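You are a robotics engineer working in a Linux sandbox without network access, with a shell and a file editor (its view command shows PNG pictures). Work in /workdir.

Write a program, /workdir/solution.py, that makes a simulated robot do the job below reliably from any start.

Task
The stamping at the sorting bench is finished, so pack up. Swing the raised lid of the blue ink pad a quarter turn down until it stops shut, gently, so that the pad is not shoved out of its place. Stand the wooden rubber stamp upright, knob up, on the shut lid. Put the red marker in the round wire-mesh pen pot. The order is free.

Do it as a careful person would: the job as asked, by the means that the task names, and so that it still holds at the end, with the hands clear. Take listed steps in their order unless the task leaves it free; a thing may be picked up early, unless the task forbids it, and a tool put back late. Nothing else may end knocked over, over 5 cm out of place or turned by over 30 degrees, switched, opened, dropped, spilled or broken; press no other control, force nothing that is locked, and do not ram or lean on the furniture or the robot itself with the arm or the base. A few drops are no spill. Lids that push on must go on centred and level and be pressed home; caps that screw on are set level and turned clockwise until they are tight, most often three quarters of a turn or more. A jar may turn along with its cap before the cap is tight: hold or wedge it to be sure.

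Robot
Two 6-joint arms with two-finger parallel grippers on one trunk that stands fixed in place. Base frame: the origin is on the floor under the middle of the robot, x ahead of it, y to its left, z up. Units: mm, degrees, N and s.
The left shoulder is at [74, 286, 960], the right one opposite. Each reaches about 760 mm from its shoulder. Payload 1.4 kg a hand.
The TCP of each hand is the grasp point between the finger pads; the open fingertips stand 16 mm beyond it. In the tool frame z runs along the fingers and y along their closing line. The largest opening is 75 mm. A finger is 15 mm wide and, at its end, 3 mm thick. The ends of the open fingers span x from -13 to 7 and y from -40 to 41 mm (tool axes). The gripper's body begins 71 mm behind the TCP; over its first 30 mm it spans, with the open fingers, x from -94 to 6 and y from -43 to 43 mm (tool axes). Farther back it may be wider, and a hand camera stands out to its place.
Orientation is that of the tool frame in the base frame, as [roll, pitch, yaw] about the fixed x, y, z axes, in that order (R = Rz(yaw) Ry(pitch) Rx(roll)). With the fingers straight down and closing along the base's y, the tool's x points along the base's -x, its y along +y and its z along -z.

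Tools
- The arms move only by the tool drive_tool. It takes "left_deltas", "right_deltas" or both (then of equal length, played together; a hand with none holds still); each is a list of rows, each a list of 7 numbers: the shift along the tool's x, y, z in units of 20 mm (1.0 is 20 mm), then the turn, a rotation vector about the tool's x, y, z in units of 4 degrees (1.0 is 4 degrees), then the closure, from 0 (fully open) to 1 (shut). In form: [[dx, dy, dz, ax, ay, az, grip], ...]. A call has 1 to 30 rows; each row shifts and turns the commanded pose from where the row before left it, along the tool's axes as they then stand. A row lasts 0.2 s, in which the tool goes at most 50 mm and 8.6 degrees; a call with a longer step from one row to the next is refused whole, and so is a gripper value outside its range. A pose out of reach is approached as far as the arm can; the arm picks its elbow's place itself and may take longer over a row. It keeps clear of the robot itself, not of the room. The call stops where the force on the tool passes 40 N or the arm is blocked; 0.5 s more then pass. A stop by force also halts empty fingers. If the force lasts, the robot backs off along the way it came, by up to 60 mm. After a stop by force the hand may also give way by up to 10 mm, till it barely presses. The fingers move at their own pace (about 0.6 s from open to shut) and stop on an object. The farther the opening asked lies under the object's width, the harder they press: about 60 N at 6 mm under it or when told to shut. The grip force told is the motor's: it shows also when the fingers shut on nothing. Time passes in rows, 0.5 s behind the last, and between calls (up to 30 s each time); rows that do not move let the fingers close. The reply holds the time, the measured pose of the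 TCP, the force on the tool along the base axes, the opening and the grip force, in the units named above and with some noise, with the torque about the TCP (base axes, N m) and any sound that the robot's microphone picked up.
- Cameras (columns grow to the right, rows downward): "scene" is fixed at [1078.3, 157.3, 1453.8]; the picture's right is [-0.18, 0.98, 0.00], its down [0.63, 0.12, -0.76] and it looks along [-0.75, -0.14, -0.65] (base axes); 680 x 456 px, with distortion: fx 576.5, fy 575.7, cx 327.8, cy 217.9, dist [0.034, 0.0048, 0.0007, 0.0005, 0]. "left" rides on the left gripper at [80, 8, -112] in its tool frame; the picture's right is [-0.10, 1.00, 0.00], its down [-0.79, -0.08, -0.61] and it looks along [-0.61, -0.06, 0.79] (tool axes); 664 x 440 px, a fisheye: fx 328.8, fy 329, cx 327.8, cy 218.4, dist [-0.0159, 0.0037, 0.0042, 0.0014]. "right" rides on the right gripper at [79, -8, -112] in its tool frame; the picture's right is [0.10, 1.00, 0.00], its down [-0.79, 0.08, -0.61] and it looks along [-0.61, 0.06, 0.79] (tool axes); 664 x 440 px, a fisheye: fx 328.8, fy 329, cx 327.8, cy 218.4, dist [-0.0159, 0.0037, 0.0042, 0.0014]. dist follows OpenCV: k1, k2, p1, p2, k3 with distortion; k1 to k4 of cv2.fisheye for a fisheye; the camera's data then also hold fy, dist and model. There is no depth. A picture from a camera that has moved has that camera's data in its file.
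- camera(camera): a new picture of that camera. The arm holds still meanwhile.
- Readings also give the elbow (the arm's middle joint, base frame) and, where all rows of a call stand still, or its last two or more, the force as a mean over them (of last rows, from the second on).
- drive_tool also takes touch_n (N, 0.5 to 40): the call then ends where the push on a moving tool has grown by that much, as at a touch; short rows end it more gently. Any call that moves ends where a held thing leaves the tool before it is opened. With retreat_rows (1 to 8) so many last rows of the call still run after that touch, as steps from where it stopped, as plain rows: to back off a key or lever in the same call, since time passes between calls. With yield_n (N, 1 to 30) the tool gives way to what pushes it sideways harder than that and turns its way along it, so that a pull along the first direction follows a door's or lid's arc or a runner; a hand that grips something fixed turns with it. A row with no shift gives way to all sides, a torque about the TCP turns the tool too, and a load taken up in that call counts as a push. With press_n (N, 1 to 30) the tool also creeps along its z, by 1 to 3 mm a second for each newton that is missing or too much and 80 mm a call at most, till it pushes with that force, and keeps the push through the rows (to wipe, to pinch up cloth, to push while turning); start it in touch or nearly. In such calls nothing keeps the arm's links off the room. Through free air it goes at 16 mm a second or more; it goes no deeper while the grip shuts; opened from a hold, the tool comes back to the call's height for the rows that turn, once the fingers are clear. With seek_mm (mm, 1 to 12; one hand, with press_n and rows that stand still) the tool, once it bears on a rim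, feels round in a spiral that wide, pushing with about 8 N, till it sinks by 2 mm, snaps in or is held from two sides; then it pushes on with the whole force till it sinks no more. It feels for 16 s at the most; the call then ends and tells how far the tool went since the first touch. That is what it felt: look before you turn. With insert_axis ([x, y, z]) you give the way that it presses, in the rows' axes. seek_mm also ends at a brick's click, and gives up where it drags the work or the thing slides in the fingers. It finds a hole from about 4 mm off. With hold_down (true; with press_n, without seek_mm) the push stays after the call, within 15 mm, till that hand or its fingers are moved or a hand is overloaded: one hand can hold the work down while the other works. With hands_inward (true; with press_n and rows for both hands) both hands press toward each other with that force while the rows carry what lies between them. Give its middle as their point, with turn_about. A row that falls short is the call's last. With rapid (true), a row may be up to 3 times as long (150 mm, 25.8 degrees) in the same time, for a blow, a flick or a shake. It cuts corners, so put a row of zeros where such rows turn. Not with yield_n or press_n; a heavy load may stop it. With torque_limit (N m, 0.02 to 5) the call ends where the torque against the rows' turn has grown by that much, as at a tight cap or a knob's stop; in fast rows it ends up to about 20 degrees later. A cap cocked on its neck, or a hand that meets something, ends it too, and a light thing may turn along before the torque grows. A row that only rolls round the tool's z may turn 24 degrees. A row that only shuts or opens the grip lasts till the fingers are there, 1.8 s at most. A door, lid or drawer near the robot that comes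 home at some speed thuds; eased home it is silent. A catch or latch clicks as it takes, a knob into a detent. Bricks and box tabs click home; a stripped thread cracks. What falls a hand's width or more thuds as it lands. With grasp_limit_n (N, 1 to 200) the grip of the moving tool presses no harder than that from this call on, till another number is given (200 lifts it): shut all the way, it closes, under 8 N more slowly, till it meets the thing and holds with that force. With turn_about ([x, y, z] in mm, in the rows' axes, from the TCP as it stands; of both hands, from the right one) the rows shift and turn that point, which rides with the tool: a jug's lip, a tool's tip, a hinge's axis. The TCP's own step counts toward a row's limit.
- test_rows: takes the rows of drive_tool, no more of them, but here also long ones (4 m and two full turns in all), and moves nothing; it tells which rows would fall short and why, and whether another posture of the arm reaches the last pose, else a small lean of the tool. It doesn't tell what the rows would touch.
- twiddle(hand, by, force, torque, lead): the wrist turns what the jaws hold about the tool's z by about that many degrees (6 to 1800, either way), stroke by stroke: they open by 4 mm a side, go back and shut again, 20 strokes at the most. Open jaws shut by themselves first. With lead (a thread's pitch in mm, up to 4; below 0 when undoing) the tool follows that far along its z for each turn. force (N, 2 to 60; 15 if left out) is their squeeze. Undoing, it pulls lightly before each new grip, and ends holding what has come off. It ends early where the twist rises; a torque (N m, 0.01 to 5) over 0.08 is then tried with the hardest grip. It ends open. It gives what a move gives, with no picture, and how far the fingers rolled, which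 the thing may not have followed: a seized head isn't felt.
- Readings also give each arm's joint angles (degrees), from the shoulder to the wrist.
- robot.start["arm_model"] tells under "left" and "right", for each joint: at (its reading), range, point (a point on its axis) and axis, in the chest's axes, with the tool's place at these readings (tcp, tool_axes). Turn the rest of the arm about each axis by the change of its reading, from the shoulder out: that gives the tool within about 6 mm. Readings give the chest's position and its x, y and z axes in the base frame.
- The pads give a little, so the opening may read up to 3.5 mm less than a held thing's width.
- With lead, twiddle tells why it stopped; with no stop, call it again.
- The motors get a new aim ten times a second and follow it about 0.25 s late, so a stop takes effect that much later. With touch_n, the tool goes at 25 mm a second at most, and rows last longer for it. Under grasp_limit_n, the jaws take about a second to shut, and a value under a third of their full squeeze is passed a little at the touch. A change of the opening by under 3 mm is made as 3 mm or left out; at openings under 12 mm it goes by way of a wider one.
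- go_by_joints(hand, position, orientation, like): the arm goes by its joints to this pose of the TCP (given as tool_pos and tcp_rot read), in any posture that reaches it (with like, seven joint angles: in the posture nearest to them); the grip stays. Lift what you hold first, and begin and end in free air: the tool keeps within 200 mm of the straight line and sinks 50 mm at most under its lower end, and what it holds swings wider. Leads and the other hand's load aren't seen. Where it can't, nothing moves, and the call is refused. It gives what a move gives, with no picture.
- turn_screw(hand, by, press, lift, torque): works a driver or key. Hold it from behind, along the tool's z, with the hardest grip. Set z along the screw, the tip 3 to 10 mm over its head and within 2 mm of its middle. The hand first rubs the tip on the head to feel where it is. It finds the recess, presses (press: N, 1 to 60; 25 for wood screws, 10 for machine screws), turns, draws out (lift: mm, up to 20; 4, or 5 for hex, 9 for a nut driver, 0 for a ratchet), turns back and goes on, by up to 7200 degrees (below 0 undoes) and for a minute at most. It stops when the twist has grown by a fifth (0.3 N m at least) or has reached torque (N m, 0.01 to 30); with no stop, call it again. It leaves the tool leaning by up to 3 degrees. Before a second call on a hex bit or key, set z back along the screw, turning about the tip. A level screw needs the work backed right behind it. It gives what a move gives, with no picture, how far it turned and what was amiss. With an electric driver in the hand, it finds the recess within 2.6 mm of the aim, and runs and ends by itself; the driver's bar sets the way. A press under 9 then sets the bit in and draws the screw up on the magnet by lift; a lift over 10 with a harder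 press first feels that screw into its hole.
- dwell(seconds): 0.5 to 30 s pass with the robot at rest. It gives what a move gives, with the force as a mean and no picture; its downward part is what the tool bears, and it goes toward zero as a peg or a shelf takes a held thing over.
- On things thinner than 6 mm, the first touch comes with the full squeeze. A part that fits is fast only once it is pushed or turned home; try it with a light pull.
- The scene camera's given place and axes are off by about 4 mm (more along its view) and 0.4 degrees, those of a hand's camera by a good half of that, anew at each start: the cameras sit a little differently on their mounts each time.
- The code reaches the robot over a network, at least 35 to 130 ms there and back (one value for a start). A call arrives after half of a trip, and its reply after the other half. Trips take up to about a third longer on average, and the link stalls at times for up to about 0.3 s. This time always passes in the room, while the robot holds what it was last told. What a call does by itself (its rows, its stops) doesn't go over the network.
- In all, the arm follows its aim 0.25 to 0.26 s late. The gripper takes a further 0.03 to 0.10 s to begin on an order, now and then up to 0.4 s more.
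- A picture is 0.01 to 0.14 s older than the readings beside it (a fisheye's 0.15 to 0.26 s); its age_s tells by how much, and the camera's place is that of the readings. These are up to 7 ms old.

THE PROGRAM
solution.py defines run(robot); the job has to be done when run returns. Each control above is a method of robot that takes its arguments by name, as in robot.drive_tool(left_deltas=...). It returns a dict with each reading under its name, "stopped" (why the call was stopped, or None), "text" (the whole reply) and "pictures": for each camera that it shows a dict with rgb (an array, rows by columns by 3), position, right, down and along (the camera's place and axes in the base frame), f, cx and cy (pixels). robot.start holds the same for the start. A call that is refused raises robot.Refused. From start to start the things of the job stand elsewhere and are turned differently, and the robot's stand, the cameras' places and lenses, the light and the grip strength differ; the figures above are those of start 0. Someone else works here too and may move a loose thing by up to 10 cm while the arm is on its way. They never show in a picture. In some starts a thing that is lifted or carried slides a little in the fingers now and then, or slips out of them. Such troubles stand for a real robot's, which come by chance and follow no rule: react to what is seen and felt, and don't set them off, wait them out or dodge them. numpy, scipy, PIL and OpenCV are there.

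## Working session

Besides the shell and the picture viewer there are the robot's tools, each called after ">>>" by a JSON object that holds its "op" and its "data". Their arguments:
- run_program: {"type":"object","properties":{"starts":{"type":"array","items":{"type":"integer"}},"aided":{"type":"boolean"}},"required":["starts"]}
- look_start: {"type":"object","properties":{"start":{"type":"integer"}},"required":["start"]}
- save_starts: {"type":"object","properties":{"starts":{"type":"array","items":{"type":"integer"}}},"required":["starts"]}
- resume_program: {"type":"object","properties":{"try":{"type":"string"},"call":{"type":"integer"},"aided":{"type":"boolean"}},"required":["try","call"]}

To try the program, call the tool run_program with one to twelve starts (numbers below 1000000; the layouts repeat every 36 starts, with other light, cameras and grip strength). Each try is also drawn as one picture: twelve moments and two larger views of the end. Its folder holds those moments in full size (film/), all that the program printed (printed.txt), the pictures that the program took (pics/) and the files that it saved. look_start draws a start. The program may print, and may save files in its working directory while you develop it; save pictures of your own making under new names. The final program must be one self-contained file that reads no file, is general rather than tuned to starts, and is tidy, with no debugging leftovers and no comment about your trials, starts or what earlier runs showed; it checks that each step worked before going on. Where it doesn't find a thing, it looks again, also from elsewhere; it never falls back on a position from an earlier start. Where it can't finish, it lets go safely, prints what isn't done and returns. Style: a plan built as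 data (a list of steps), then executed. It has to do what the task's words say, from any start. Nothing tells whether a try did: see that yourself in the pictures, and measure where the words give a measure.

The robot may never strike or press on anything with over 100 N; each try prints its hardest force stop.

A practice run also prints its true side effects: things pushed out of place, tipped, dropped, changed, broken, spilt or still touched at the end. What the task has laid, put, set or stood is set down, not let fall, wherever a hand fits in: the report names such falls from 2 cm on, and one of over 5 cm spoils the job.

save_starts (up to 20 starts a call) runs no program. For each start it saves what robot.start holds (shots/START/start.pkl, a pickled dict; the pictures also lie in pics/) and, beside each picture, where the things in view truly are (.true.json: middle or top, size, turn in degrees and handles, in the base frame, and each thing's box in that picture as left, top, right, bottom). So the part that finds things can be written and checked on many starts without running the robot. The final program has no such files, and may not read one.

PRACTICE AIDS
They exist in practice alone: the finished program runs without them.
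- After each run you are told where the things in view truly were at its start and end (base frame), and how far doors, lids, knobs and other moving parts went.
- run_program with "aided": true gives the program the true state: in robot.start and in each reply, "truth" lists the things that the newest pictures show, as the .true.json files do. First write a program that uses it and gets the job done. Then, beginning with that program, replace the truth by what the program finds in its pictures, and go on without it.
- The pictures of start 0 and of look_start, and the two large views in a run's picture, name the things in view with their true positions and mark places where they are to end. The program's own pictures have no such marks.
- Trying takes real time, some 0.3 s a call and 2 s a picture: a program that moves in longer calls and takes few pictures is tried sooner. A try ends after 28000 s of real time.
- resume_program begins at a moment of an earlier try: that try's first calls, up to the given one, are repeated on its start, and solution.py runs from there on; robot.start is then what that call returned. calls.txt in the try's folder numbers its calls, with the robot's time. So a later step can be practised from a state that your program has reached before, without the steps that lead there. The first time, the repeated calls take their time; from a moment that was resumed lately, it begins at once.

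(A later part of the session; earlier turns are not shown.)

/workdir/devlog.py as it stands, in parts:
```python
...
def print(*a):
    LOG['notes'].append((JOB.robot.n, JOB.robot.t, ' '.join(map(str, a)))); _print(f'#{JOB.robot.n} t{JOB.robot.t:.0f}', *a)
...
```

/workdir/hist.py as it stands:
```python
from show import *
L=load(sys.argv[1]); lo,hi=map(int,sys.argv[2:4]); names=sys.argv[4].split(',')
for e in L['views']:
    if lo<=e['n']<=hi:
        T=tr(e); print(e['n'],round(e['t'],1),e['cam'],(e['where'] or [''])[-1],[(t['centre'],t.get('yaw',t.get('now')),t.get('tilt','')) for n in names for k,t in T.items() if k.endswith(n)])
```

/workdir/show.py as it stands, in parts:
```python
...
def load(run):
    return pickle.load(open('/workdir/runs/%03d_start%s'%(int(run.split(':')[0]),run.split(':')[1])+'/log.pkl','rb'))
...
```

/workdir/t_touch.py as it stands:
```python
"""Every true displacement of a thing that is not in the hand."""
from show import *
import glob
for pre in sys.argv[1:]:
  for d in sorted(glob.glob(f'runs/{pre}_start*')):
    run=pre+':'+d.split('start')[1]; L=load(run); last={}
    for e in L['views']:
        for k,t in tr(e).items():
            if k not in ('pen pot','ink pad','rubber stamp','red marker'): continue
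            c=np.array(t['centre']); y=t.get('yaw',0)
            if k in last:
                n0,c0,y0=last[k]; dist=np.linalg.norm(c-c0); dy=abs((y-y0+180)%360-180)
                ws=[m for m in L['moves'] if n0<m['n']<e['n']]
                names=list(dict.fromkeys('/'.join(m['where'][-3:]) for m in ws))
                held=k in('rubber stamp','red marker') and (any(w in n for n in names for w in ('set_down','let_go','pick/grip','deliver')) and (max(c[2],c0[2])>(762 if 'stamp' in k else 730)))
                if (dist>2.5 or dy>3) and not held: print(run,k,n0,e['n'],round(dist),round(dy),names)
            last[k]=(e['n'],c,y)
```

>>> {"op": "resume_program", "data": {"try": "093_start3002", "call": 21, "aided": true}}

```text
start 3002: the program ran to its end; ended at 419 s after 192 calls; force stops 0; side effects: none; picture: runs/094_start3002/film.png
truly, at the start (base frame, mm): ink pad lid middle [537.0, -284.0, 764.0], turned to 85.0 degrees (shut 0.0, open 180.0); rubber stamp middle [377.0, -172.0, 759.0], turned 3.0 degrees; ink pad middle [538.0, -245.0, 726.0], turned 179.0 degrees; red marker middle [515.0, 55.0, 727.0], turned -90.0 degrees; pen pot middle [356.0, 122.0, 769.0], turned -130.0 degrees; marker cap middle [581.0, 55.0, 727.0], turned -90.0 degrees
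truly, at the end (base frame, mm): ink pad lid middle [475.0, -180.0, 733.0], turned to -0.0 degrees (shut 0.0, open 180.0); rubber stamp middle [472.0, -178.0, 775.0], turned 14.0 degrees; ink pad middle [475.0, -180.0, 726.0], turned -165.0 degrees; red marker middle [359.0, 127.0, 814.0], turned -94.0 degrees; pen pot middle [356.0, 122.0, 769.0], turned -130.0 degrees
truly, parts that move: ink pad lid turns from 0 (shut) to 180 (open) degrees: 85 at the start, -0 to 180 on the way, -0 at the end; large catalogue cover turns from 0 (shut) to 178 (open) degrees: -0 at the start, -0 to -0 on the way, -0 at the end
#10 t106 setback: the ink pad is not as it was thought to be
#14 t118 setback: the lid is not seen to be shut
#192 t418 All done.
```

```bash
cd /workdir; export OMP_NUM_THREADS=1 OPENBLAS_NUM_THREADS=1; python hist.py 094:3002 0 200 pad,lid | cut -c1-150 | awk '{k=$5$6$7$8$9$10$11$12$13$14; if(k!=p)print; p=k}' | head -30; python t_touch.py 093 094 | tail -20
```

```text
4 0 scene locate [([472.0, -191.0, 726.0], -164.0, 0), ([491.0, -261.0, 723.0], 180.0, '')]
46 188.6 scene pad_home [([475.0, -180.0, 726.0], -165.0, 0), ([486.0, -221.0, 764.0], 90.4, '')]
74 237.2 scene glance [([475.0, -180.0, 726.0], -165.0, 0), ([475.0, -180.0, 733.0], -0.0, '')]
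81 260.0 scene glance [([475.0, -180.0, 726.0], -165.0, 0), ([475.0, -180.0, 733.0], -0.0, ''), ([742.0, 278.0, 732.0], -90.0, 0)]
111 303.5 scene glance [([475.0, -180.0, 726.0], -165.0, 0), ([475.0, -180.0, 733.0], -0.0, '')]
135 325.7 scene glance [([475.0, -180.0, 726.0], -165.0, 0), ([475.0, -180.0, 733.0], -0.0, ''), ([742.0, 278.0, 732.0], -90.0, 0)]
143 343.3 scene glance [([475.0, -180.0, 726.0], -165.0, 0), ([475.0, -180.0, 733.0], -0.0, '')]
093:3001 ink pad 19 28 96 1 ['attempt/do/shut_lid', 'shut_lid/lower/lower']
093:3002 ink pad 12 18 85 17 ['shut_lid/settle/settle']
093:3002 ink pad 38 57 20 42 ['approach/lower/lower', 'do/raise_lid/lead_pad', 'raise_lid/lead_pad/grip', 'raise_lid/lead_pad/withdraw', 'do/retire/travel']
093:3002 ink pad 69 90 20 36 ['approach/lower/lower', 'do/raise_lid/lead_pad', 'raise_lid/lead_pad/grip', 'raise_lid/lead_pad/withdraw', 'do/retire/withdraw', 'do/retire/travel']
093:3021 pen pot 30 33 61 0 ['do/retire/travel', 'pick/face/travel']
094:3002 ink pad 27 46 11 1 ['approach/lower/lower', 'do/raise_lid/lead_pad', 'raise_lid/lead_pad/grip', 'raise_lid/lead_pad/withdraw', 'do/retire/travel']
```

>>> {"op": "run_program", "data": {"starts": [3007,2065,2029,3008,3011,3012,3013,3014,3015,3016,3017,3018], "aided": true}}

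```text
start 3007: the program ran to its end; ended at 340 s after 171 calls; force stops 0; side effects: none; picture: runs/095_start3007/film.png
truly, at the start (base frame, mm): ink pad lid middle [500.0, -94.0, 764.0], turned to 85.0 degrees (shut 0.0, open 180.0); rubber stamp middle [351.0, -317.0, 759.0], turned 153.0 degrees; ink pad middle [500.0, -133.0, 726.0], turned 0.0 degrees; red marker middle [515.0, 55.0, 727.0], turned -90.0 degrees; pen pot middle [347.0, 146.0, 769.0], turned 17.0 degrees; marker cap middle [581.0, 55.0, 727.0], turned -90.0 degrees
truly, at the end (base frame, mm): ink pad lid middle [500.0, -133.0, 733.0], turned to -0.0 degrees (shut 0.0, open 180.0); rubber stamp middle [502.0, -132.0, 775.0], turned 165.0 degrees; ink pad middle [500.0, -133.0, 726.0], turned 0.0 degrees; red marker middle [351.0, 144.0, 814.0], turned -145.0 degrees; pen pot middle [347.0, 146.0, 769.0], turned 17.0 degrees
truly, parts that move: ink pad lid turns from 0 (shut) to 180 (open) degrees: 85 at the start, -0 to 85 on the way, -0 at the end
#171 t340 All done.

start 2065: the program ran to its end; ended at 293 s after 167 calls; force stops 0; side effects: none; picture: runs/095_start2065/film.png
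truly, at the start (base frame, mm): ink pad lid middle [202.0, -490.0, 764.0], turned to 85.0 degrees (shut 0.0, open 180.0); rubber stamp middle [139.0, -519.0, 759.0], turned -116.0 degrees; ink pad middle [223.0, -457.0, 726.0], turned 147.0 degrees; red marker middle [403.0, -325.0, 727.0], turned -135.0 degrees; pen pot middle [467.0, -70.0, 769.0], turned 7.0 degrees; marker cap middle [450.0, -372.0, 727.0], turned -135.0 degrees; oblong clear tub middle [523.0, -536.0, 754.0], turned -137.0 degrees; oblong transfer offcut middle [334.0, -727.0, 725.0], its own corners [[342.0, -698.0, 724.0], [307.0, -736.0, 724.0], [327.0, -755.0, 724.0], [362.0, -717.0, 724.0]], 100% lying open; cut-out transfer middle [363.0, -731.0, 725.0], its own corners [[361.0, -695.0, 724.0], [327.0, -730.0, 726.0], [376.0, -753.0, 724.0], [385.0, -744.0, 724.0]], 100% lying open
truly, at the end (base frame, mm): ink pad lid middle [223.0, -457.0, 733.0], turned to -0.0 degrees (shut 0.0, open 180.0); rubber stamp middle [222.0, -459.0, 775.0], turned -32.0 degrees; ink pad middle [223.0, -457.0, 726.0], turned 147.0 degrees; red marker middle [463.0, -87.0, 803.0], turned 72.0 degrees; pen pot middle [467.0, -70.0, 769.0], turned 7.0 degrees; oblong transfer offcut middle [334.0, -727.0, 725.0], its own corners [[342.0, -698.0, 724.0], [307.0, -736.0, 724.0], [327.0, -755.0, 724.0], [362.0, -717.0, 724.0]], 100% lying open; cut-out transfer middle [363.0, -731.0, 725.0], its own corners [[361.0, -695.0, 724.0], [327.0, -730.0, 726.0], [376.0, -753.0, 724.0], [385.0, -744.0, 724.0]], 100% lying open; oblong clear tub middle [523.0, -536.0, 754.0], turned -137.0 degrees; pointed transfer offcut middle [336.0, -776.0, 724.0], its own corners [[333.0, -758.0, 724.0], [333.0, -758.0, 724.0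], [335.0, -792.0, 724.0], [352.0, -779.0, 724.0]], 100% lying open
truly, parts that move: ink pad lid turns from 0 (shut) to 180 (open) degrees: 85 at the start, -0 to 85 on the way, -0 at the end; large catalogue cover turns from 0 (shut) to 178 (open) degrees: -0 at the start, -0 to -0 on the way, -0 at the end
#20 t57 setback: the rubber stamp has been moved
#25 t66 setback: the lid is not seen to be shut
#167 t293 All done.

start 2029: the program ran to its end; ended at 302 s after 164 calls; force stops 0; side effects: none; picture: runs/095_start2029/film.png
truly, at the start (base frame, mm): ink pad lid middle [202.0, -490.0, 764.0], turned to 85.0 degrees (shut 0.0, open 180.0); rubber stamp middle [139.0, -519.0, 759.0], turned -116.0 degrees; ink pad middle [223.0, -457.0, 726.0], turned 147.0 degrees; red marker middle [403.0, -325.0, 727.0], turned -135.0 degrees; pen pot middle [467.0, -70.0, 769.0], turned 7.0 degrees; marker cap middle [450.0, -372.0, 727.0], turned -135.0 degrees; oblong clear tub middle [523.0, -536.0, 754.0], turned -137.0 degrees; oblong transfer offcut middle [334.0, -727.0, 725.0], its own corners [[342.0, -698.0, 724.0], [307.0, -736.0, 724.0], [327.0, -755.0, 724.0], [362.0, -717.0, 724.0]], 100% lying open; cut-out transfer middle [363.0, -731.0, 725.0], its own corners [[361.0, -695.0, 724.0], [327.0, -730.0, 726.0], [376.0, -753.0, 724.0], [385.0, -744.0, 724.0]], 100% lying open
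truly, at the end (base frame, mm): ink pad lid middle [223.0, -457.0, 733.0], turned to -0.0 degrees (shut 0.0, open 180.0); rubber stamp middle [222.0, -457.0, 775.0], turned -31.0 degrees; ink pad middle [223.0, -457.0, 726.0], turned 147.0 degrees; red marker middle [452.0, -48.0, 811.0], turned 127.0 degrees; pen pot middle [467.0, -70.0, 769.0], turned 7.0 degrees; oblong transfer offcut middle [334.0, -727.0, 725.0], its own corners [[342.0, -698.0, 724.0], [307.0, -736.0, 724.0], [327.0, -755.0, 724.0], [362.0, -717.0, 724.0]], 100% lying open; cut-out transfer middle [363.0, -731.0, 725.0], its own corners [[361.0, -695.0, 724.0], [327.0, -730.0, 726.0], [376.0, -753.0, 724.0], [385.0, -744.0, 724.0]], 100% lying open; oblong clear tub middle [523.0, -536.0, 754.0], turned -137.0 degrees; pointed transfer offcut middle [336.0, -776.0, 724.0], its own corners [[333.0, -758.0, 724.0], [333.0, -758.0, 724.0], [335.0, -792.0, 724.0], [352.0, -779.0, 724.0]], 100% lying open
truly, parts that move: ink pad lid turns from 0 (shut) to 180 (open) degrees: 85 at the start, -0 to 85 on the way, -0 at the end; large catalogue cover turns from 0 (shut) to 178 (open) degrees: -0 at the start, -0 to -0 on the way, -0 at the end
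#164 t302 All done.

start 3008: the program ran to its end; ended at 255 s after 149 calls; force stops 0; side effects: none; picture: runs/095_start3008/film.png
truly, at the start (base frame, mm): ink pad lid middle [297.0, -400.0, 764.0], turned to 85.0 degrees (shut 0.0, open 180.0); rubber stamp middle [166.0, -522.0, 759.0], turned 46.0 degrees; ink pad middle [277.0, -433.0, 726.0], turned -32.0 degrees; red marker middle [403.0, -325.0, 727.0], turned -135.0 degrees; pen pot middle [453.0, -42.0, 769.0], turned -102.0 degrees; marker cap middle [450.0, -372.0, 727.0], turned -135.0 degrees; oblong clear tub middle [523.0, -536.0, 754.0], turned -137.0 degrees
truly, at the end (base frame, mm): ink pad lid middle [276.0, -433.0, 733.0], turned to -0.0 degrees (shut 0.0, open 180.0); rubber stamp middle [278.0, -433.0, 775.0], turned 129.0 degrees; ink pad middle [276.0, -433.0, 726.0], turned -32.0 degrees; red marker middle [446.0, -43.0, 814.0], turned 113.0 degrees; pen pot middle [453.0, -42.0, 769.0], turned -102.0 degrees; oblong transfer offcut middle [335.0, -727.0, 725.0], its own corners [[342.0, -698.0, 724.0], [307.0, -736.0, 724.0], [327.0, -755.0, 724.0], [363.0, -717.0, 724.0]], 100% lying open; cut-out transfer middle [363.0, -731.0, 725.0], its own corners [[361.0, -695.0, 724.0], [327.0, -730.0, 726.0], [376.0, -753.0, 724.0], [385.0, -744.0, 724.0]], 100% lying open; oblong clear tub middle [523.0, -536.0, 754.0], turned -137.0 degrees; pointed transfer offcut middle [337.0, -776.0, 724.0], its own corners [[333.0, -758.0, 724.0], [333.0, -758.0, 724.0], [335.0, -792.0, 724.0], [352.0, -779.0, 724.0]], 100% lying open
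truly, parts that move: ink pad lid turns from 0 (shut) to 180 (open) degrees: 85 at the start, -0 to 85 on the way, -0 at the end; large catalogue cover turns from 0 (shut) to 178 (open) degrees: -0 at the start, -0 to -0 on the way, -0 at the end
#149 t255 All done.

start 3011: the program ran to its end; ended at 267 s after 149 calls; force stops 0; side effects: none; picture: runs/095_start3011/film.png
truly, at the start (base frame, mm): ink pad lid middle [567.0, -233.0, 764.0], turned to 85.0 degrees (shut 0.0, open 180.0); rubber stamp middle [388.0, -290.0, 759.0], turned 69.0 degrees; ink pad middle [528.0, -233.0, 726.0], turned -90.0 degrees; red marker middle [565.0, 5.0, 727.0], turned -90.0 degrees; pen pot middle [422.0, 99.0, 769.0], turned 52.0 degrees
truly, at the end (base frame, mm): ink pad lid middle [528.0, -233.0, 733.0], turned to -0.0 degrees (shut 0.0, open 180.0); rubber stamp middle [532.0, -242.0, 775.0], turned 89.0 degrees; ink pad middle [528.0, -233.0, 726.0], turned -90.0 degrees; red marker middle [426.0, 125.0, 810.0], turned 46.0 degrees; pen pot middle [422.0, 99.0, 769.0], turned 52.0 degrees
truly, parts that move: ink pad lid turns from 0 (shut) to 180 (open) degrees: 85 at the start, -0 to 85 on the way, -0 at the end; large catalogue cover turns from 0 (shut) to 178 (open) degrees: -0 at the start, -0 to -0 on the way, -0 at the end
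#149 t267 All done.

start 3012: the program ran to its end; ended at 258 s after 143 calls; force stops 0; side effects: pen pot was pushed out of place; picture: runs/095_start3012/film.png
truly, at the start (base frame, mm): ink pad lid middle [565.0, -71.0, 764.0], turned to 85.0 degrees (shut 0.0, open 180.0); rubber stamp middle [440.0, -207.0, 759.0], turned -170.0 degrees; ink pad middle [562.0, -110.0, 726.0], turned -5.0 degrees; red marker middle [615.0, 55.0, 727.0], turned -90.0 degrees; pen pot middle [470.0, 274.0, 769.0], turned -116.0 degrees
truly, at the end (base frame, mm): ink pad lid middle [562.0, -110.0, 733.0], turned to -0.0 degrees (shut 0.0, open 180.0); rubber stamp middle [564.0, -110.0, 775.0], turned -170.0 degrees; ink pad middle [562.0, -110.0, 726.0], turned -5.0 degrees; red marker middle [422.0, 330.0, 803.0], turned -41.0 degrees; pen pot middle [427.0, 313.0, 769.0], turned -147.0 degrees; marker cap middle [438.0, 297.0, 746.0], turned -41.0 degrees
truly, parts that move: ink pad lid turns from 0 (shut) to 180 (open) degrees: 85 at the start, -0 to 85 on the way, -0 at the end
#143 t258 All done.

start 3013: the program ran to its end; ended at 273 s after 151 calls; force stops 0; side effects: none; picture: runs/095_start3013/film.png
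truly, at the start (base frame, mm): ink pad lid middle [552.0, -213.0, 764.0], turned to 85.0 degrees (shut 0.0, open 180.0); rubber stamp middle [306.0, -258.0, 759.0], turned -93.0 degrees; ink pad middle [530.0, -181.0, 726.0], turned -145.0 degrees; red marker middle [465.0, 105.0, 727.0], turned -90.0 degrees; pen pot middle [490.0, 282.0, 769.0], turned 84.0 degrees; marker cap middle [532.0, 105.0, 727.0], turned -90.0 degrees
truly, at the end (base frame, mm): ink pad lid middle [530.0, -181.0, 733.0], turned to -0.0 degrees (shut 0.0, open 180.0); rubber stamp middle [534.0, -177.0, 775.0], turned -147.0 degrees; ink pad middle [530.0, -181.0, 726.0], turned -145.0 degrees; red marker middle [482.0, 298.0, 802.0], turned 47.0 degrees; pen pot middle [490.0, 282.0, 769.0], turned 84.0 degrees; marker cap middle [497.0, 265.0, 746.0], turned 47.0 degrees
truly, parts that move: ink pad lid turns from 0 (shut) to 180 (open) degrees: 85 at the start, -0 to 85 on the way, -0 at the end; large catalogue cover turns from 0 (shut) to 178 (open) degrees: -0 at the start, -0 to -0 on the way, -0 at the end
#151 t273 All done.

start 3014: the program ran to its end; ended at 258 s after 156 calls; force stops 0; side effects: none; picture: runs/095_start3014/film.png
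truly, at the start (base frame, mm): ink pad lid middle [483.0, -85.0, 764.0], turned to 85.0 degrees (shut 0.0, open 180.0); rubber stamp middle [341.0, -180.0, 759.0], turned -147.0 degrees; ink pad middle [477.0, -46.0, 726.0], turned -171.0 degrees; red marker middle [515.0, 55.0, 727.0], turned -90.0 degrees; pen pot middle [343.0, 68.0, 769.0], turned -8.0 degrees; marker cap middle [581.0, 55.0, 727.0], turned -90.0 degrees
truly, at the end (base frame, mm): ink pad lid middle [477.0, -46.0, 733.0], turned to -0.0 degrees (shut 0.0, open 180.0); rubber stamp middle [477.0, -41.0, 775.0], turned 175.0 degrees; ink pad middle [477.0, -46.0, 726.0], turned -171.0 degrees; red marker middle [337.0, 51.0, 803.0], turned -58.0 degrees; pen pot middle [343.0, 68.0, 769.0], turned -8.0 degrees
truly, parts that move: ink pad lid turns from 0 (shut) to 180 (open) degrees: 85 at the start, -0 to 85 on the way, -0 at the end
#156 t258 All done.

start 3015: the program ran to its end; ended at 246 s after 152 calls; force stops 0; side effects: none; picture: runs/095_start3015/film.png
truly, at the start (base frame, mm): ink pad lid middle [511.0, -76.0, 764.0], turned to 85.0 degrees (shut 0.0, open 180.0); rubber stamp middle [348.0, -175.0, 759.0], turned -170.0 degrees; ink pad middle [540.0, -102.0, 726.0], turned 48.0 degrees; red marker middle [515.0, 5.0, 727.0], turned -90.0 degrees; pen pot middle [464.0, 115.0, 769.0], turned -61.0 degrees; marker cap middle [581.0, 5.0, 727.0], turned -90.0 degrees
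truly, at the end (base frame, mm): ink pad lid middle [540.0, -102.0, 733.0], turned to -0.0 degrees (shut 0.0, open 180.0); rubber stamp middle [528.0, -83.0, 775.0], turned -172.0 degrees; ink pad middle [540.0, -102.0, 726.0], turned 48.0 degrees; red marker middle [467.0, 116.0, 814.0], turned -31.0 degrees; pen pot middle [464.0, 115.0, 769.0], turned -61.0 degrees
truly, parts that move: ink pad lid turns from 0 (shut) to 180 (open) degrees: 85 at the start, -0 to 85 on the way, -0 at the end
#152 t246 All done.

start 3016: the program ran to its end; ended at 278 s after 152 calls; force stops 0; side effects: none; picture: runs/095_start3016/film.png
truly, at the start (base frame, mm): ink pad lid middle [645.0, -215.0, 764.0], turned to 86.2 degrees (shut 0.0, open 180.0); rubber stamp middle [531.0, -203.0, 759.0], turned 162.0 degrees; ink pad middle [642.0, -254.0, 726.0], turned -5.0 degrees; red marker middle [565.0, 5.0, 727.0], turned -90.0 degrees; pen pot middle [578.0, 188.0, 769.0], turned 123.0 degrees
truly, at the end (base frame, mm): ink pad lid middle [641.0, -255.0, 733.0], turned to -0.0 degrees (shut 0.0, open 180.0); rubber stamp middle [651.0, -258.0, 775.0], turned 161.0 degrees; ink pad middle [641.0, -255.0, 726.0], turned -5.0 degrees; red marker middle [556.0, 173.0, 810.0], turned 86.0 degrees; pen pot middle [578.0, 188.0, 769.0], turned 123.0 degrees
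truly, parts that move: ink pad lid turns from 0 (shut) to 180 (open) degrees: 86.2 at the start, -0 to 86.2 on the way, -0 at the end; large catalogue cover turns from 0 (shut) to 178 (open) degrees: -0 at the start, -0 to -0 on the way, -0 at the end
#152 t278 All done.

start 3017: the program ran to its end; ended at 692 s after 344 calls; force stops 0; side effects: none; picture: runs/095_start3017/film.png
truly, at the start (base frame, mm): ink pad lid middle [448.0, -245.0, 764.0], turned to 85.0 degrees (shut 0.0, open 180.0); rubber stamp middle [352.0, -193.0, 759.0], turned -131.0 degrees; ink pad middle [483.0, -227.0, 726.0], turned 117.0 degrees; red marker middle [515.0, 55.0, 727.0], turned -90.0 degrees; pen pot middle [517.0, 140.0, 769.0], turned -131.0 degrees; marker cap middle [581.0, 55.0, 727.0], turned -90.0 degrees
truly, at the end (base frame, mm): ink pad lid middle [545.0, -214.0, 733.0], turned to -0.0 degrees (shut 0.0, open 180.0); rubber stamp middle [546.0, -213.0, 775.0], turned -77.0 degrees; ink pad middle [545.0, -214.0, 726.0], turned 118.0 degrees; red marker middle [513.0, 140.0, 814.0], turned -85.0 degrees; pen pot middle [517.0, 140.0, 769.0], turned -131.0 degrees
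truly, parts that move: ink pad lid turns from 0 (shut) to 180 (open) degrees: 85 at the start, -0 to 180 on the way, -0 at the end; large catalogue cover turns from 0 (shut) to 178 (open) degrees: -0 at the start, -0 to -0 on the way, -0 at the end
#17 t45 setback: the ink pad has been moved
#22 t57 setback: the lid is not seen to be shut
#49 t123 setback: the ink pad is not as it was thought to be
#76 t189 setback: the ink pad is not as it was thought to be
#144 t296 setback: the lid is not shut
#144 t296 setback: the stamp is not standing on the lid
#145 t296 setback: the lid is not shut
#145 t296 setback: the stamp is not standing on the lid
#146 t296 setback: the lid is not shut
#146 t296 setback: the stamp is not standing on the lid
#219 t463 setback: the ink pad has been moved
#241 t512 setback: the grip on the lid is 0.0 mm wide
#344 t692 All done.

start 3018: the program ran to its end; ended at 263 s after 144 calls; force stops 0; side effects: none; picture: runs/095_start3018/film.png
truly, at the start (base frame, mm): ink pad lid middle [588.0, -59.0, 764.0], turned to 85.0 degrees (shut 0.0, open 180.0); rubber stamp middle [349.0, -77.0, 759.0], turned -38.0 degrees; ink pad middle [571.0, -94.0, 726.0], turned -26.0 degrees; red marker middle [515.0, 55.0, 727.0], turned -90.0 degrees; pen pot middle [421.0, 152.0, 769.0], turned -63.0 degrees; marker cap middle [581.0, 55.0, 727.0], turned -90.0 degrees
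truly, at the end (base frame, mm): ink pad lid middle [572.0, -95.0, 733.0], turned to -0.0 degrees (shut 0.0, open 180.0); rubber stamp middle [570.0, -90.0, 775.0], turned -26.0 degrees; ink pad middle [572.0, -95.0, 726.0], turned -26.0 degrees; red marker middle [426.0, 169.0, 803.0], turned 42.0 degrees; pen pot middle [421.0, 152.0, 769.0], turned -63.0 degrees
truly, parts that move: ink pad lid turns from 0 (shut) to 180 (open) degrees: 85 at the start, -0 to 85 on the way, -0 at the end
#144 t263 All done.
```

```bash
cd /workdir; export OMP_NUM_THREADS=1 OPENBLAS_NUM_THREADS=1; python t_touch.py 095 | tail -20; python hist.py 095:3012 25 100 marker,pot | cut -c1-150; python show.py 095:3012 moves 50 100 | cut -c1-200
```

```text
095:3012 pen pot 60 63 58 31 ['set_down/face/travel']
095:3017 ink pad 13 16 55 1 ['shut_lid/settle/settle']
095:3017 ink pad 160 179 34 9 ['approach/lower/lower', 'do/raise_lid/lead_pad', 'raise_lid/lead_pad/grip', 'raise_lid/lead_pad/withdraw', 'do/retire/travel']
095:3017 ink pad 190 212 9 52 ['approach/lower/lower', 'do/raise_lid/lead_pad', 'raise_lid/lead_pad/grip', 'raise_lid/lead_pad/withdraw', 'do/retire/travel']
095:3017 ink pad 257 274 29 41 ['approach/settle/settle', 'attempt/do/lead_pad', 'do/lead_pad/grip', 'do/lead_pad/withdraw', 'shut_lid/face/travel']
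26 67.4 scene glance [([615.0, 55.0, 727.0], -90.0, 90), ([470.0, 274.0, 769.0], -116.0, 0)]
28 71.9 scene glance [([615.0, 55.0, 727.0], -90.0, 90), ([470.0, 274.0, 769.0], -116.0, 0)]
29 71.9 right look [([615.0, 55.0, 727.0], -90.0, 90), ([470.0, 274.0, 769.0], -116.0, 0)]
30 71.9 scene glance [([615.0, 55.0, 727.0], -90.0, 90), ([470.0, 274.0, 769.0], -116.0, 0)]
33 89.9 scene glance [([615.0, 55.0, 727.0], -90.0, 90), ([470.0, 274.0, 769.0], -116.0, 0)]
34 89.9 left look [([615.0, 55.0, 727.0], -90.0, 90), ([470.0, 274.0, 769.0], -116.0, 0)]
37 96.1 scene glance [([615.0, 55.0, 727.0], -90.0, 90), ([470.0, 274.0, 769.0], -116.0, 0)]
38 96.1 left confirm [([615.0, 55.0, 727.0], -90.0, 90), ([470.0, 274.0, 769.0], -116.0, 0)]
40 99.9 scene glance [([615.0, 55.0, 727.0], -90.0, 90), ([470.0, 274.0, 769.0], -116.0, 0)]
41 99.9 left confirm [([615.0, 55.0, 727.0], -90.0, 90), ([470.0, 274.0, 769.0], -116.0, 0)]
56 114.1 scene glance [([615.0, 55.0, 727.0], -90.0, 90), ([470.0, 274.0, 769.0], -116.0, 0)]
57 114.1 left confirm [([615.0, 55.0, 727.0], -90.0, 90), ([470.0, 274.0, 769.0], -116.0, 0)]
60 121.3 scene glance [([608.0, 60.0, 769.0], -100.0, 92), ([470.0, 274.0, 769.0], -116.0, 0)]
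63 133.5 scene glance [([315.0, 281.0, 885.0], -66.0, 178), ([427.0, 313.0, 769.0], -147.0, 0)]
64 133.5 left look [([315.0, 281.0, 885.0], -66.0, 178), ([427.0, 313.0, 769.0], -147.0, 0)]
66 138.7 scene glance [([425.0, 313.0, 908.0], -65.0, 176), ([427.0, 313.0, 769.0], -147.0, 0)]
67 138.7 left confirm [([425.0, 313.0, 908.0], -65.0, 176), ([427.0, 313.0, 769.0], -147.0, 0)]
84 156.9 scene glance [([429.0, 303.0, 814.0], -66.0, 175), ([427.0, 313.0, 769.0], -147.0, 0)]
85 156.9 left confirm [([429.0, 303.0, 814.0], -66.0, 175), ([427.0, 313.0, 769.0], -147.0, 0)]
92 174.3 scene glance [([422.0, 330.0, 803.0], -41.0, 147), ([427.0, 313.0, 769.0], -147.0, 0)]
93 174.3 left look [([422.0, 330.0, 803.0], -41.0, 147), ([427.0, 313.0, 769.0], -147.0, 0)]
94 174.3 scene glance [([422.0, 330.0, 803.0], -41.0, 147), ([427.0, 313.0, 769.0], -147.0, 0)]
98 191.9 scene glance [([422.0, 330.0, 803.0], -41.0, 147), ([427.0, 313.0, 769.0], -147.0, 0)]
99 191.9 right look [([422.0, 330.0, 803.0], -41.0, 147), ([427.0, 313.0, 769.0], -147.0, 0)]
50 109.6 l 1 approach/lower/lower [547.8, 72.1, 723.1] lag [-1.0, 0.0, 4.7] 0.2 F [-5, 2, 2] w 43.9  
51 110.4 l 1 approach/lower/lower [548.3, 72.1, 722.7] lag [-0.4, 0.1, 7.3] 0.3 F [-4, 1, 3] w 43.9  
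52 111.2 l 1 approach/lower/lower [548.2, 71.9, 722.7] lag [-0.5, -0.1, 10.3] 0.4 F [-5, 2, 5] w 43.9  
53 112.0 l 1 approach/lower/lower [548.4, 71.2, 722.6] lag [-0.2, -0.8, 13.2] 0.4 F [-8, 4, 6] w 43.9  
54 112.9 l 1 approach/lower/lower [548.5, 71.5, 722.4] lag [-0.1, -0.5, 16.0] 0.4 F [-12, 6, 8] w 43.9  
55 114.1 l 3 approach/lower/lower [548.2, 70.8, 723.1] lag [-0.3, -1.1, 3.7] 0.4 F [1, -1, 0] w 43.9  
58 119.1 l 7 do/pick/grip [548.8, 71.4, 722.8] lag [0.3, -0.5, 3.4] 0.2 F [-1, 1, 2] w 11.9  
59 121.3 l 8 attempt/do/pick [541.9, 74.9, 767.4] lag [-6.6, 3.0, -12.0] 1.3 F [0, 0, -2] w 11.9  
61 129.9 l 30 set_down/face/travel [411.3, 207.7, 950.7] lag [2.5, 0.2, -2.3] 1.1 F [4, 1, 0] w 11.9  
62 133.5 l 15 set_down/face/travel [329.4, 287.7, 973.4] lag [-0.1, 1.0, -1.0] 1.1 F [0, -1, 0] w 11.9  
65 138.7 l 9 do/set_down/travel [432.2, 316.9, 993.7] lag [-2.3, 2.4, 2.0] 1.0 F [-1, 0, 2] w 11.9  
68 141.8 l 1 set_down/settle/settle [435.3, 313.7, 991.9] lag [-3.0, 2.0, 1.3] 0.8 F [1, 0, 2] w 11.9  
69 142.7 l 2 set_down/lower/lower [436.8, 314.4, 985.2] lag [-1.0, 2.3, 2.6] 1.0 F [0, 1, 1] w 11.9  
70 143.7 l 2 set_down/lower/lower [435.3, 314.2, 976.9] lag [-1.4, 2.1, 2.2] 0.8 F [0, 1, 2] w 11.9  
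71 144.7 l 2 set_down/lower/lower [435.0, 314.1, 968.6] lag [-1.2, 1.9, 1.9] 0.9 F [0, -1, 1] w 11.9  
72 145.7 l 2 set_down/lower/lower [434.9, 314.1, 961.4] lag [-1.1, 1.7, 2.7] 0.9 F [-2, -2, 2] w 11.9  
73 146.6 l 2 set_down/lower/lower [435.3, 313.8, 953.5] lag [-0.5, 1.3, 2.7] 0.7 F [2, 4, 1] w 11.9  
74 147.8 l 2 set_down/lower/lower [434.5, 314.3, 946.4] lag [-0.8, 1.5, 3.6] 0.6 F [0, 0, 2] w 11.9  
75 148.7 l 2 set_down/lower/lower [435.3, 314.6, 938.7] lag [-0.0, 1.7, 3.8] 0.8 F [0, 0, 2] w 11.9  
76 149.7 l 2 set_down/lower/lower [433.9, 313.8, 929.1] lag [-1.0, 1.0, 2.2] 0.7 F [1, 1, 2] w 11.9  
77 150.7 l 2 set_down/lower/lower [433.5, 313.8, 922.4] lag [-1.7, 0.7, 3.4] 0.3 F [-1, -1, 1] w 11.9  
78 151.7 l 2 set_down/lower/lower [435.3, 314.7, 914.8] lag [-0.3, 1.2, 3.8] 0.5 F [0, 0, 1] w 11.9  
79 152.7 l 2 set_down/lower/lower [436.2, 315.4, 907.4] lag [1.0, 2.1, 4.4] 0.8 F [-1, 0, 2] w 11.9  
80 153.7 l 2 set_down/lower/lower [435.5, 315.0, 899.7] lag [1.1, 2.2, 4.6] 0.9 F [1, 0, 2] w 11.9  
81 154.7 l 2 set_down/lower/lower [436.3, 314.5, 899.2] lag [2.5, 1.9, 12.1] 1.1 F [-3, -1, 3] w 11.9  
82 155.7 l 2 set_down/lower/lower [437.8, 314.5, 898.5] lag [4.1, 2.0, 19.3] 2.5 F [-2, 0, 5] w 11.9  
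83 156.9 l 3 set_down/lower/lower [437.1, 314.3, 899.2] lag [3.4, 1.9, 3.7] 2.5 F [3, 1, 0] w 11.9  
86 160.8 l 3 set_down/let_go/grip [433.7, 314.5, 894.3] lag [0.0, 2.1, -1.2] 0.4 F [1, 0, -1] w 15.0  
87 162.8 l 6 set_down/let_go/grip [431.9, 313.9, 893.4] lag [-1.8, 1.5, -2.1] 0.3 F [0, 0, 0] w 35.7  
88 164.8 l 7 do/set_down/let_go [424.7, 351.0, 928.3] lag [-0.2, -0.6, 3.1] 0.6 F [-4, -5, 0] w 35.7  
89 166.2 l 4 do/set_down/let_go [424.1, 351.5, 970.8] lag [-0.7, -0.0, -4.5] 0.9 F [0, -1, -3] w 35.7  
90 173.4 l 30 check_marker/overlook/travel [430.7, 308.9, 944.5] lag [-4.0, 1.8, -5.9] 1.5 F [3, 0, 0] w 74.8  
91 174.3 l 1 check_marker/overlook/travel [434.0, 308.0, 946.5] lag [-2.7, 1.2, -4.9] 1.2 F [-3, 1, -2] w 74.8  
95 182.8 l 14 do/retire/travel [233.6, 506.8, 1024.9] lag [0.0, -0.1, -2.6] 0.4 F [0, -2, -2] w 74.8  
96 189.9 r 30 pick/face/travel [405.7, -254.0, 898.1] lag [-3.3, -1.7, 1.3] 0.9 F [-4, 0, 0] w 74.8  
97 191.9 r 7 pick/face/travel [438.1, -210.7, 877.0] lag [-1.1, -1.6, 1.4] 0.5 F [-8, -1, -2] w 74.8  
100 195.6 r 4 approach/travel/grip [439.1, -209.4, 877.1] lag [-0.1, -0.3, 1.5] 0.5 F [-2, 0, -1] w 66.0  
```

```bash
cd /workdir; export OMP_NUM_THREADS=1 OPENBLAS_NUM_THREADS=1; cat t_route.py; sed -n 120,257p src/d_arm.py; python show.py 095:3012 views "[57,60,63,64]" 1
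```

```text
"""Replans every logged travel; tells the least gaps away from the ends."""
from replay import *
import glob, functools, replay, show
replay.load = functools.lru_cache(2)(show.load)
def gaps_of(pl, path, opening):
    arm=pl.arm; angles,slack=arm.linkage.inverse(arm.as_read(path))
    hand,links=arm.linkage.balls(angles,opening); held=(arm.load.shape.name,) if arm.load else ()
    g=[pl.clearance(hand,held), pl.clearance(links[:,4:],held)]
    g.append(pl.clearance(carried(path,arm.load.balls),held) if arm.load else g[0]*0+999)
    return np.array(g), slack
out=[]
for pre in sys.argv[2:]:
  for d in sorted(glob.glob(f'runs/{pre}_start*')):
    run=pre+':'+d.split('start')[1]
    try: L=replay.load(run)
    except Exception: continue
    ms=L['moves']; i=0
    while i<len(ms):
        if ms[i]['where'][-1:]!=['travel']: i+=1; continue
        j=i
        while ms[j]['rows']==30 and j+1<len(ms) and ms[j+1]['where']==ms[i]['where'] and ms[j+1]['n']==ms[j]['n']+1: j+=1
        try:
            job=state(run, ms[i]['n']-1) if i else None
        except AttributeError:
            job=None
        if job is None: i=j+1; continue
        arm=job.arm=[a for a in job.arms if a.side==ms[i]['side']][0]
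        e=([e for e in L['views'] if e['n']>ms[i]['n']-1]+L['views'][-1:])[0]
        if arm.load: arm.load=arm.load._replace(origin=arm.load.origin._replace(pose=arm.pose@arm.load.pose))
        end=Pose(*ms[j]['aim']); end=Pose(end.at-arm.sag*Z, arm.tilt@end.axes)
        opening=max(ms[j]['w'],arm.width)
        pl=Planner(arm, job.things)
        try:
            path=pl.route(end,opening)
            g,slack=gaps_of(pl,path,opening)
            gone,left=(separation(path,p) for p in (arm.pose,end))
            gm=g.min(0); 
            allowed=np.minimum(np.where(gone<90,gm[0],99),np.where(np.hypot(*(path.at-end.at)[:,:2].T)<1,gm[-1],99))
            k=np.argmin(np.where(gm<allowed-1,gm,999))
            out.append((run,ms[i]['n'],'/'.join(ms[i]['where'][-3:]),bool(arm.load),gm[k] if gm[k]<allowed[k]-1 else 99,g[:,k].argmin(),gm[0],gm[-1],slack.min(),path.at[:,2].max()-max(path.at[0,2],path.at[-1,2])))
        except Setback as s: out.append((run,ms[i]['n'],'none',bool(arm.load),-1,0,0,0,0,0))
        i=j+1
pickle.dump(out,open(f'v/route_{sys.argv[1]}.pkl','wb'))
g=np.array([o[4] for o in out]); print(len(out), [(t,int((g<t).sum())) for t in (0,8,12,16,20,24)], 'slack<4', sum(o[8]<4 for o in out),'mean rise',np.mean([o[9] for o in out]).round())
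for o in sorted(out,key=lambda o:o[4])[:25]: print(*[round(x,1) if isinstance(x,float) else x for x in o])


class Arm:
    """One arm: where it is read to be, where it is told to be, and what it holds."""

    def __init__(self, robot, side):
        self.robot, self.side, self.linkage = robot, side, Linkage(robot.start, side)
        self.base, self.picture = self.linkage.points[0], robot.start["pictures"][side]
        self.tilt, self.sag, self.opening, self.load, self.pressing = np.eye(3), 0.0, OPEN, None, False
        self.shunned = []  # Tool axes that have had their chance, each with a cost for using them again.
        self.read(robot.start)
        self.aim = self.reading
        self.camera = self.reading.inverse() @ camera_pose(self.picture)
        outward = 50 * np.sign(self.base[1])
        self.home = Pose([*(self.base + 270 * turn(Z, outward) @ X)[:2], 1020], hand_axes(outward, 15))

    def read(self, reply):
        axes = Rotation.from_euler("xyz", reply[f"{self.side}_tcp_rot"], degrees=True).as_matrix()
        self.reading = Pose(reply[f"{self.side}_tool_pos"], axes)
        self.angles = np.array(reply[f"{self.side}_joint angles"])[Linkage.JOINTS]
        self.width, self.upthrust = reply[f"{self.side}_gripper_width"], reply[f"{self.side}_contact_force"][2]

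    @property
    def pose(self):
        """The reading, set right by the tilt and sag that the hand's camera has shown."""
        return Pose(self.reading.at - self.sag * Z, self.tilt @ self.reading.axes)

    @property
    def parked(self):
        return np.linalg.norm(self.pose.at - self.home.at) < 45

    def as_read(self, poses):
        return Pose(poses.at + self.sag * Z, self.tilt.T @ poses.axes)

    def eased(self, pose):
        """A pose near by that keeps the joints a little off their ends."""
        read = self.linkage.within_reach(self.as_read(pose), 5)
        return Pose(read.at - self.sag * Z, self.tilt @ read.axes)

    def learn(self, sighting):
        self.tilt, self.sag = sighting.tilt @ self.tilt, self.sag + sighting.sag

    def balls(self):
        balls = self.linkage.balls(self.angles, self.width)
        return np.vstack([*balls, carried(self.pose, self.load.balls)] if self.load else balls)

    def lens(self, opening, load=None):
        """The hand's camera in the tool frame, blind where the fingers and a load are in its way."""
        lens = Lens(self.picture, self.camera)
        lens.hide_hulls([*both_fingers(FINGER_HULL, opening), PALM_HULL])
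        if load:
            lens.hide_balls(load.balls + [0, 0, 0, 2])
        return lens

    def drive(self, aims, openings=None, **options):
        """One row for each aim. Where the robot stops or falls short, its next rows count from where it has got to."""
        openings, fell_short = np.broadcast_to(self.opening if openings is None else openings, len(aims.at)), False
        for first in range(0, len(openings), 30):
            batch = range(first, min(first + 30, len(openings)))
            steps = [(aims[i - 1] if i else self.aim).inverse() @ aims[i] for i in batch]
            rows = [[*step.at / 20, *turn_vector(step.axes) / 4, 1 - openings[i] / OPEN]
                    for i, step in zip(batch, steps)]
            reply = self.robot.drive_tool(**{f"{self.side}_deltas": np.array(rows).tolist()}, **options)
            self.read(reply)
            self.aim, self.opening = aims[batch[-1]], float(openings[batch[-1]])
            trouble, fell_short = reply["stopped"], fell_short or any("out of reach" in key for key in reply)
            if trouble or fell_short:
                self.aim = self.reading
            elif separation(self.reading, self.aim) > 50 and not self.pressing:
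                trouble = "it lags far behind"
                self.relax()
            if self.load and self.width < 5:
                trouble, self.load = f"the {self.load.shape.name} slipped out", None
            if trouble:
                raise Setback(f"the {self.side} arm stopped short: {trouble}")

    def follow(self, path, speed, opening=None):
        """Take the aim along a fine path, at most speed mm a row, easing in and out."""
        path = Pose.join(self.aim, path)
        steps = path[:-1].inverse() @ path[1:]
        sizes = np.maximum(np.linalg.norm(steps.at, axis=1) / speed, angle_between(steps, ORIGIN) / 5)
        clock = np.concatenate([[0], np.cumsum(sizes + 1e-6)])
        count = int(np.ceil(1.3 * clock[-1]))
        time = np.arange(1, count + 1) / count
        progress = time - 0.3 * np.sin(2 * np.pi * time) / (2 * np.pi)
        marks = np.interp(clock[-1] * progress, clock, np.arange(len(clock)))
        before = np.minimum(marks.astype(int), len(sizes) - 1)
        aims = Pose.join(*(path[i].toward(path[i + 1], [mark - i]) for i, mark in zip(before, marks)))
        self.drive(self.linkage.within_reach(aims), opening)

    def aim_for(self, poses):
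        """The aims that bring the hand to poses near by, given how it trails its aim now."""
        return Pose(poses.at + self.aim.at - self.pose.at, poses.axes @ self.pose.axes.T @ self.aim.axes)

    def line(self, target, speed=15, opening=None):
        self.follow(self.aim_for(target), speed, opening)

    def settle(self, target, within):
        """Go to a pose near by, and make up for the joints' friction until the reading is there."""
        for _ in range(6):
            self.line(target)
            if self.reading.at[2] - self.aim.at[2] > 24:
                self.relax()
                raise Setback(f"the {self.side} hand has come down on something")
            if np.linalg.norm(self.pose.at - target.at) < within or np.linalg.norm(self.reading.at - self.aim.at) > 27:
                break
        if np.hypot(*(self.pose.at - target.at)[:2]) > 12:
            raise Setback(f"the {self.side} hand can't get to its place")

    def lower(self, touch, beyond, push=6):
        """Go down in short steps to where the hand or its load should touch, and at most so far beyond.
        Where it stays behind its aim, take the pressure off and tell how much higher than foreseen that is."""
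        free, sinking = 0.0, True
        while (height := self.pose.at[2] - touch.at[2]) > -beyond:
            step = np.clip(height / 3, 3, 8)
            aside = np.clip(0.5 * (touch.at - self.pose.at), -step / 2, step / 2) * [1, 1, 0] * (sinking and height > 3)
            self.line(self.pose.shifted(aside - step * Z), 8)
            trail, sinking = self.reading.at[2] - self.aim.at[2], height - (self.pose.at[2] - touch.at[2]) > 0.6 * step
            if sinking:
                free = trail
            elif trail > max(free, 8) + push or (trail > free + 3 and self.upthrust > 12):
                height = self.pose.at[2] - touch.at[2]
                self.line(self.pose.shifted((trail - 3) * Z), 8)
                return height
        return -np.inf

    def relax(self):
        """Bring the aim back to where the hand is."""
        self.pressing = True
        try:
            self.follow(self.reading, np.clip(separation(self.reading, self.aim) / 12, 8, 35))
        finally:
            self.pressing = False

    def grip(self, opening, rows, **options):
        """Move the fingers over so many rows, and give them time to get there."""
        openings = [*np.linspace(self.opening, opening, rows + 1)[1:], opening]
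        self.drive(Pose.join(*[self.aim] * len(openings)), openings, **options)
[57, 60, 63, 64]
```

View /workdir/v/s.png

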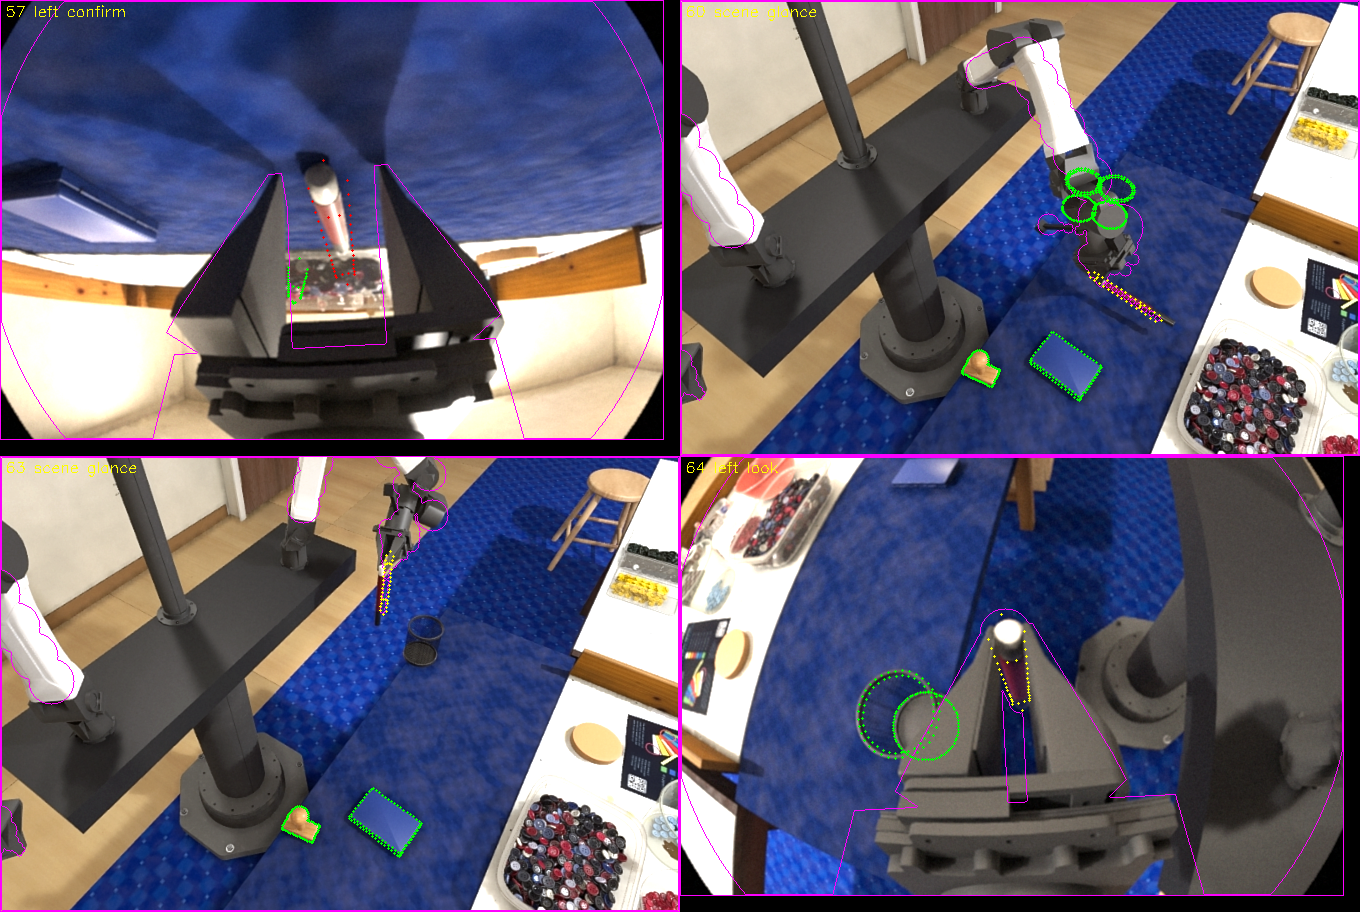

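```bash
cd /workdir; export OMP_NUM_THREADS=1 OPENBLAS_NUM_THREADS=1; python show.py 095:3012 finds 30 68 | grep "POT" | cut -c1-200; python - <<'E'
from show import *
L = load('095:3012')
for e in L['views']:
    if 50 < e['n'] < 68: print(e['n'], np.round(e['things']['pen pot'][1][0]), e['things']['pen pot'][2])
E
```

```text
30 scene locate/glance any None share None -> ('POT', [472, 278, 722], 2.0, 'tilt', 0.0, 'sag', 0.0) off None {'POT': 2.0} 
30 scene locate/glance again POT share 1.0 -> ('POT', [472, 278, 722], 2.0, 'tilt', 0.0, 'sag', 0.0) off 1 {} 
33 scene look/glance any None share None -> ('POT', [363, 335, 722], 0.57, 'tilt', 0.0, 'sag', 0.0) off None {'POT': 0.57} 
33 scene look/glance again POT share 0.05 -> None off None {} 
37 scene confirm/glance any None share None -> ('POT', [389, 289, 722], 0.55, 'tilt', 0.0, 'sag', 0.0) off None {'POT': 0.55} 
37 scene confirm/glance again POT share 0.16 -> ('POT', [472, 276, 722], 0.4, 'tilt', 0.0, 'sag', 0.0) off 0 {} 
40 scene confirm/glance any None share None -> ('POT', [471, 277, 722], 0.54, 'tilt', 0.0, 'sag', 0.0) off None {'POT': 0.54} 
40 scene confirm/glance again POT share 0.41 -> ('POT', [471, 277, 722], 0.54, 'tilt', 0.0, 'sag', 0.0) off 1 {} 
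56 scene confirm/glance any None share None -> ('POT', [472, 279, 722], 1.56, 'tilt', 0.0, 'sag', 0.0) off None {'POT': 1.56} 
56 scene confirm/glance again POT share 0.54 -> ('POT', [472, 279, 722], 1.56, 'tilt', 0.0, 'sag', 0.0) off 3 {} 
60 scene set_down/glance any None share None -> ('POT', [400, 259, 722], 0.52, 'tilt', 0.0, 'sag', -0.0) off None {'POT': 0.52} 
60 scene set_down/glance again POT share 0.37 -> ('POT', [471, 279, 722], 0.46, 'tilt', 0.0, 'sag', 0.0) off 3 {} 
64 left set_down/look any None share None -> ('POT', [437, 307, 722], 1.97, 'tilt', 6.1, 'sag', 10.1) off None {'POT': 1.97} 
64 left set_down/look again POT share 0.82 -> ('POT', [437, 307, 722], 1.97, 'tilt', 6.1, 'sag', 10.1) off 47 {} 
67 left set_down/confirm any None share None -> ('POT', [415, 314, 722], 0.36, 'tilt', 0.3, 'sag', -1.1) off None {'POT': 0.36} 
67 left set_down/confirm again POT share 0.07 -> ('POT', [415, 314, 722], 0.36, 'tilt', 0.3, 'sag', -1.1) off 23 {} 
56 [472. 277. 720.] 2.225992580254873
57 [472. 277. 720.] 2.225992580254873
60 [472. 277. 720.] 2.225992580254873
63 [472. 277. 720.] 2.225992580254873
64 [472. 277. 720.] 2.225992580254873
66 [437. 307. 720.] 1.968695821635651
67 [437. 307. 720.] 1.968695821635651
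```

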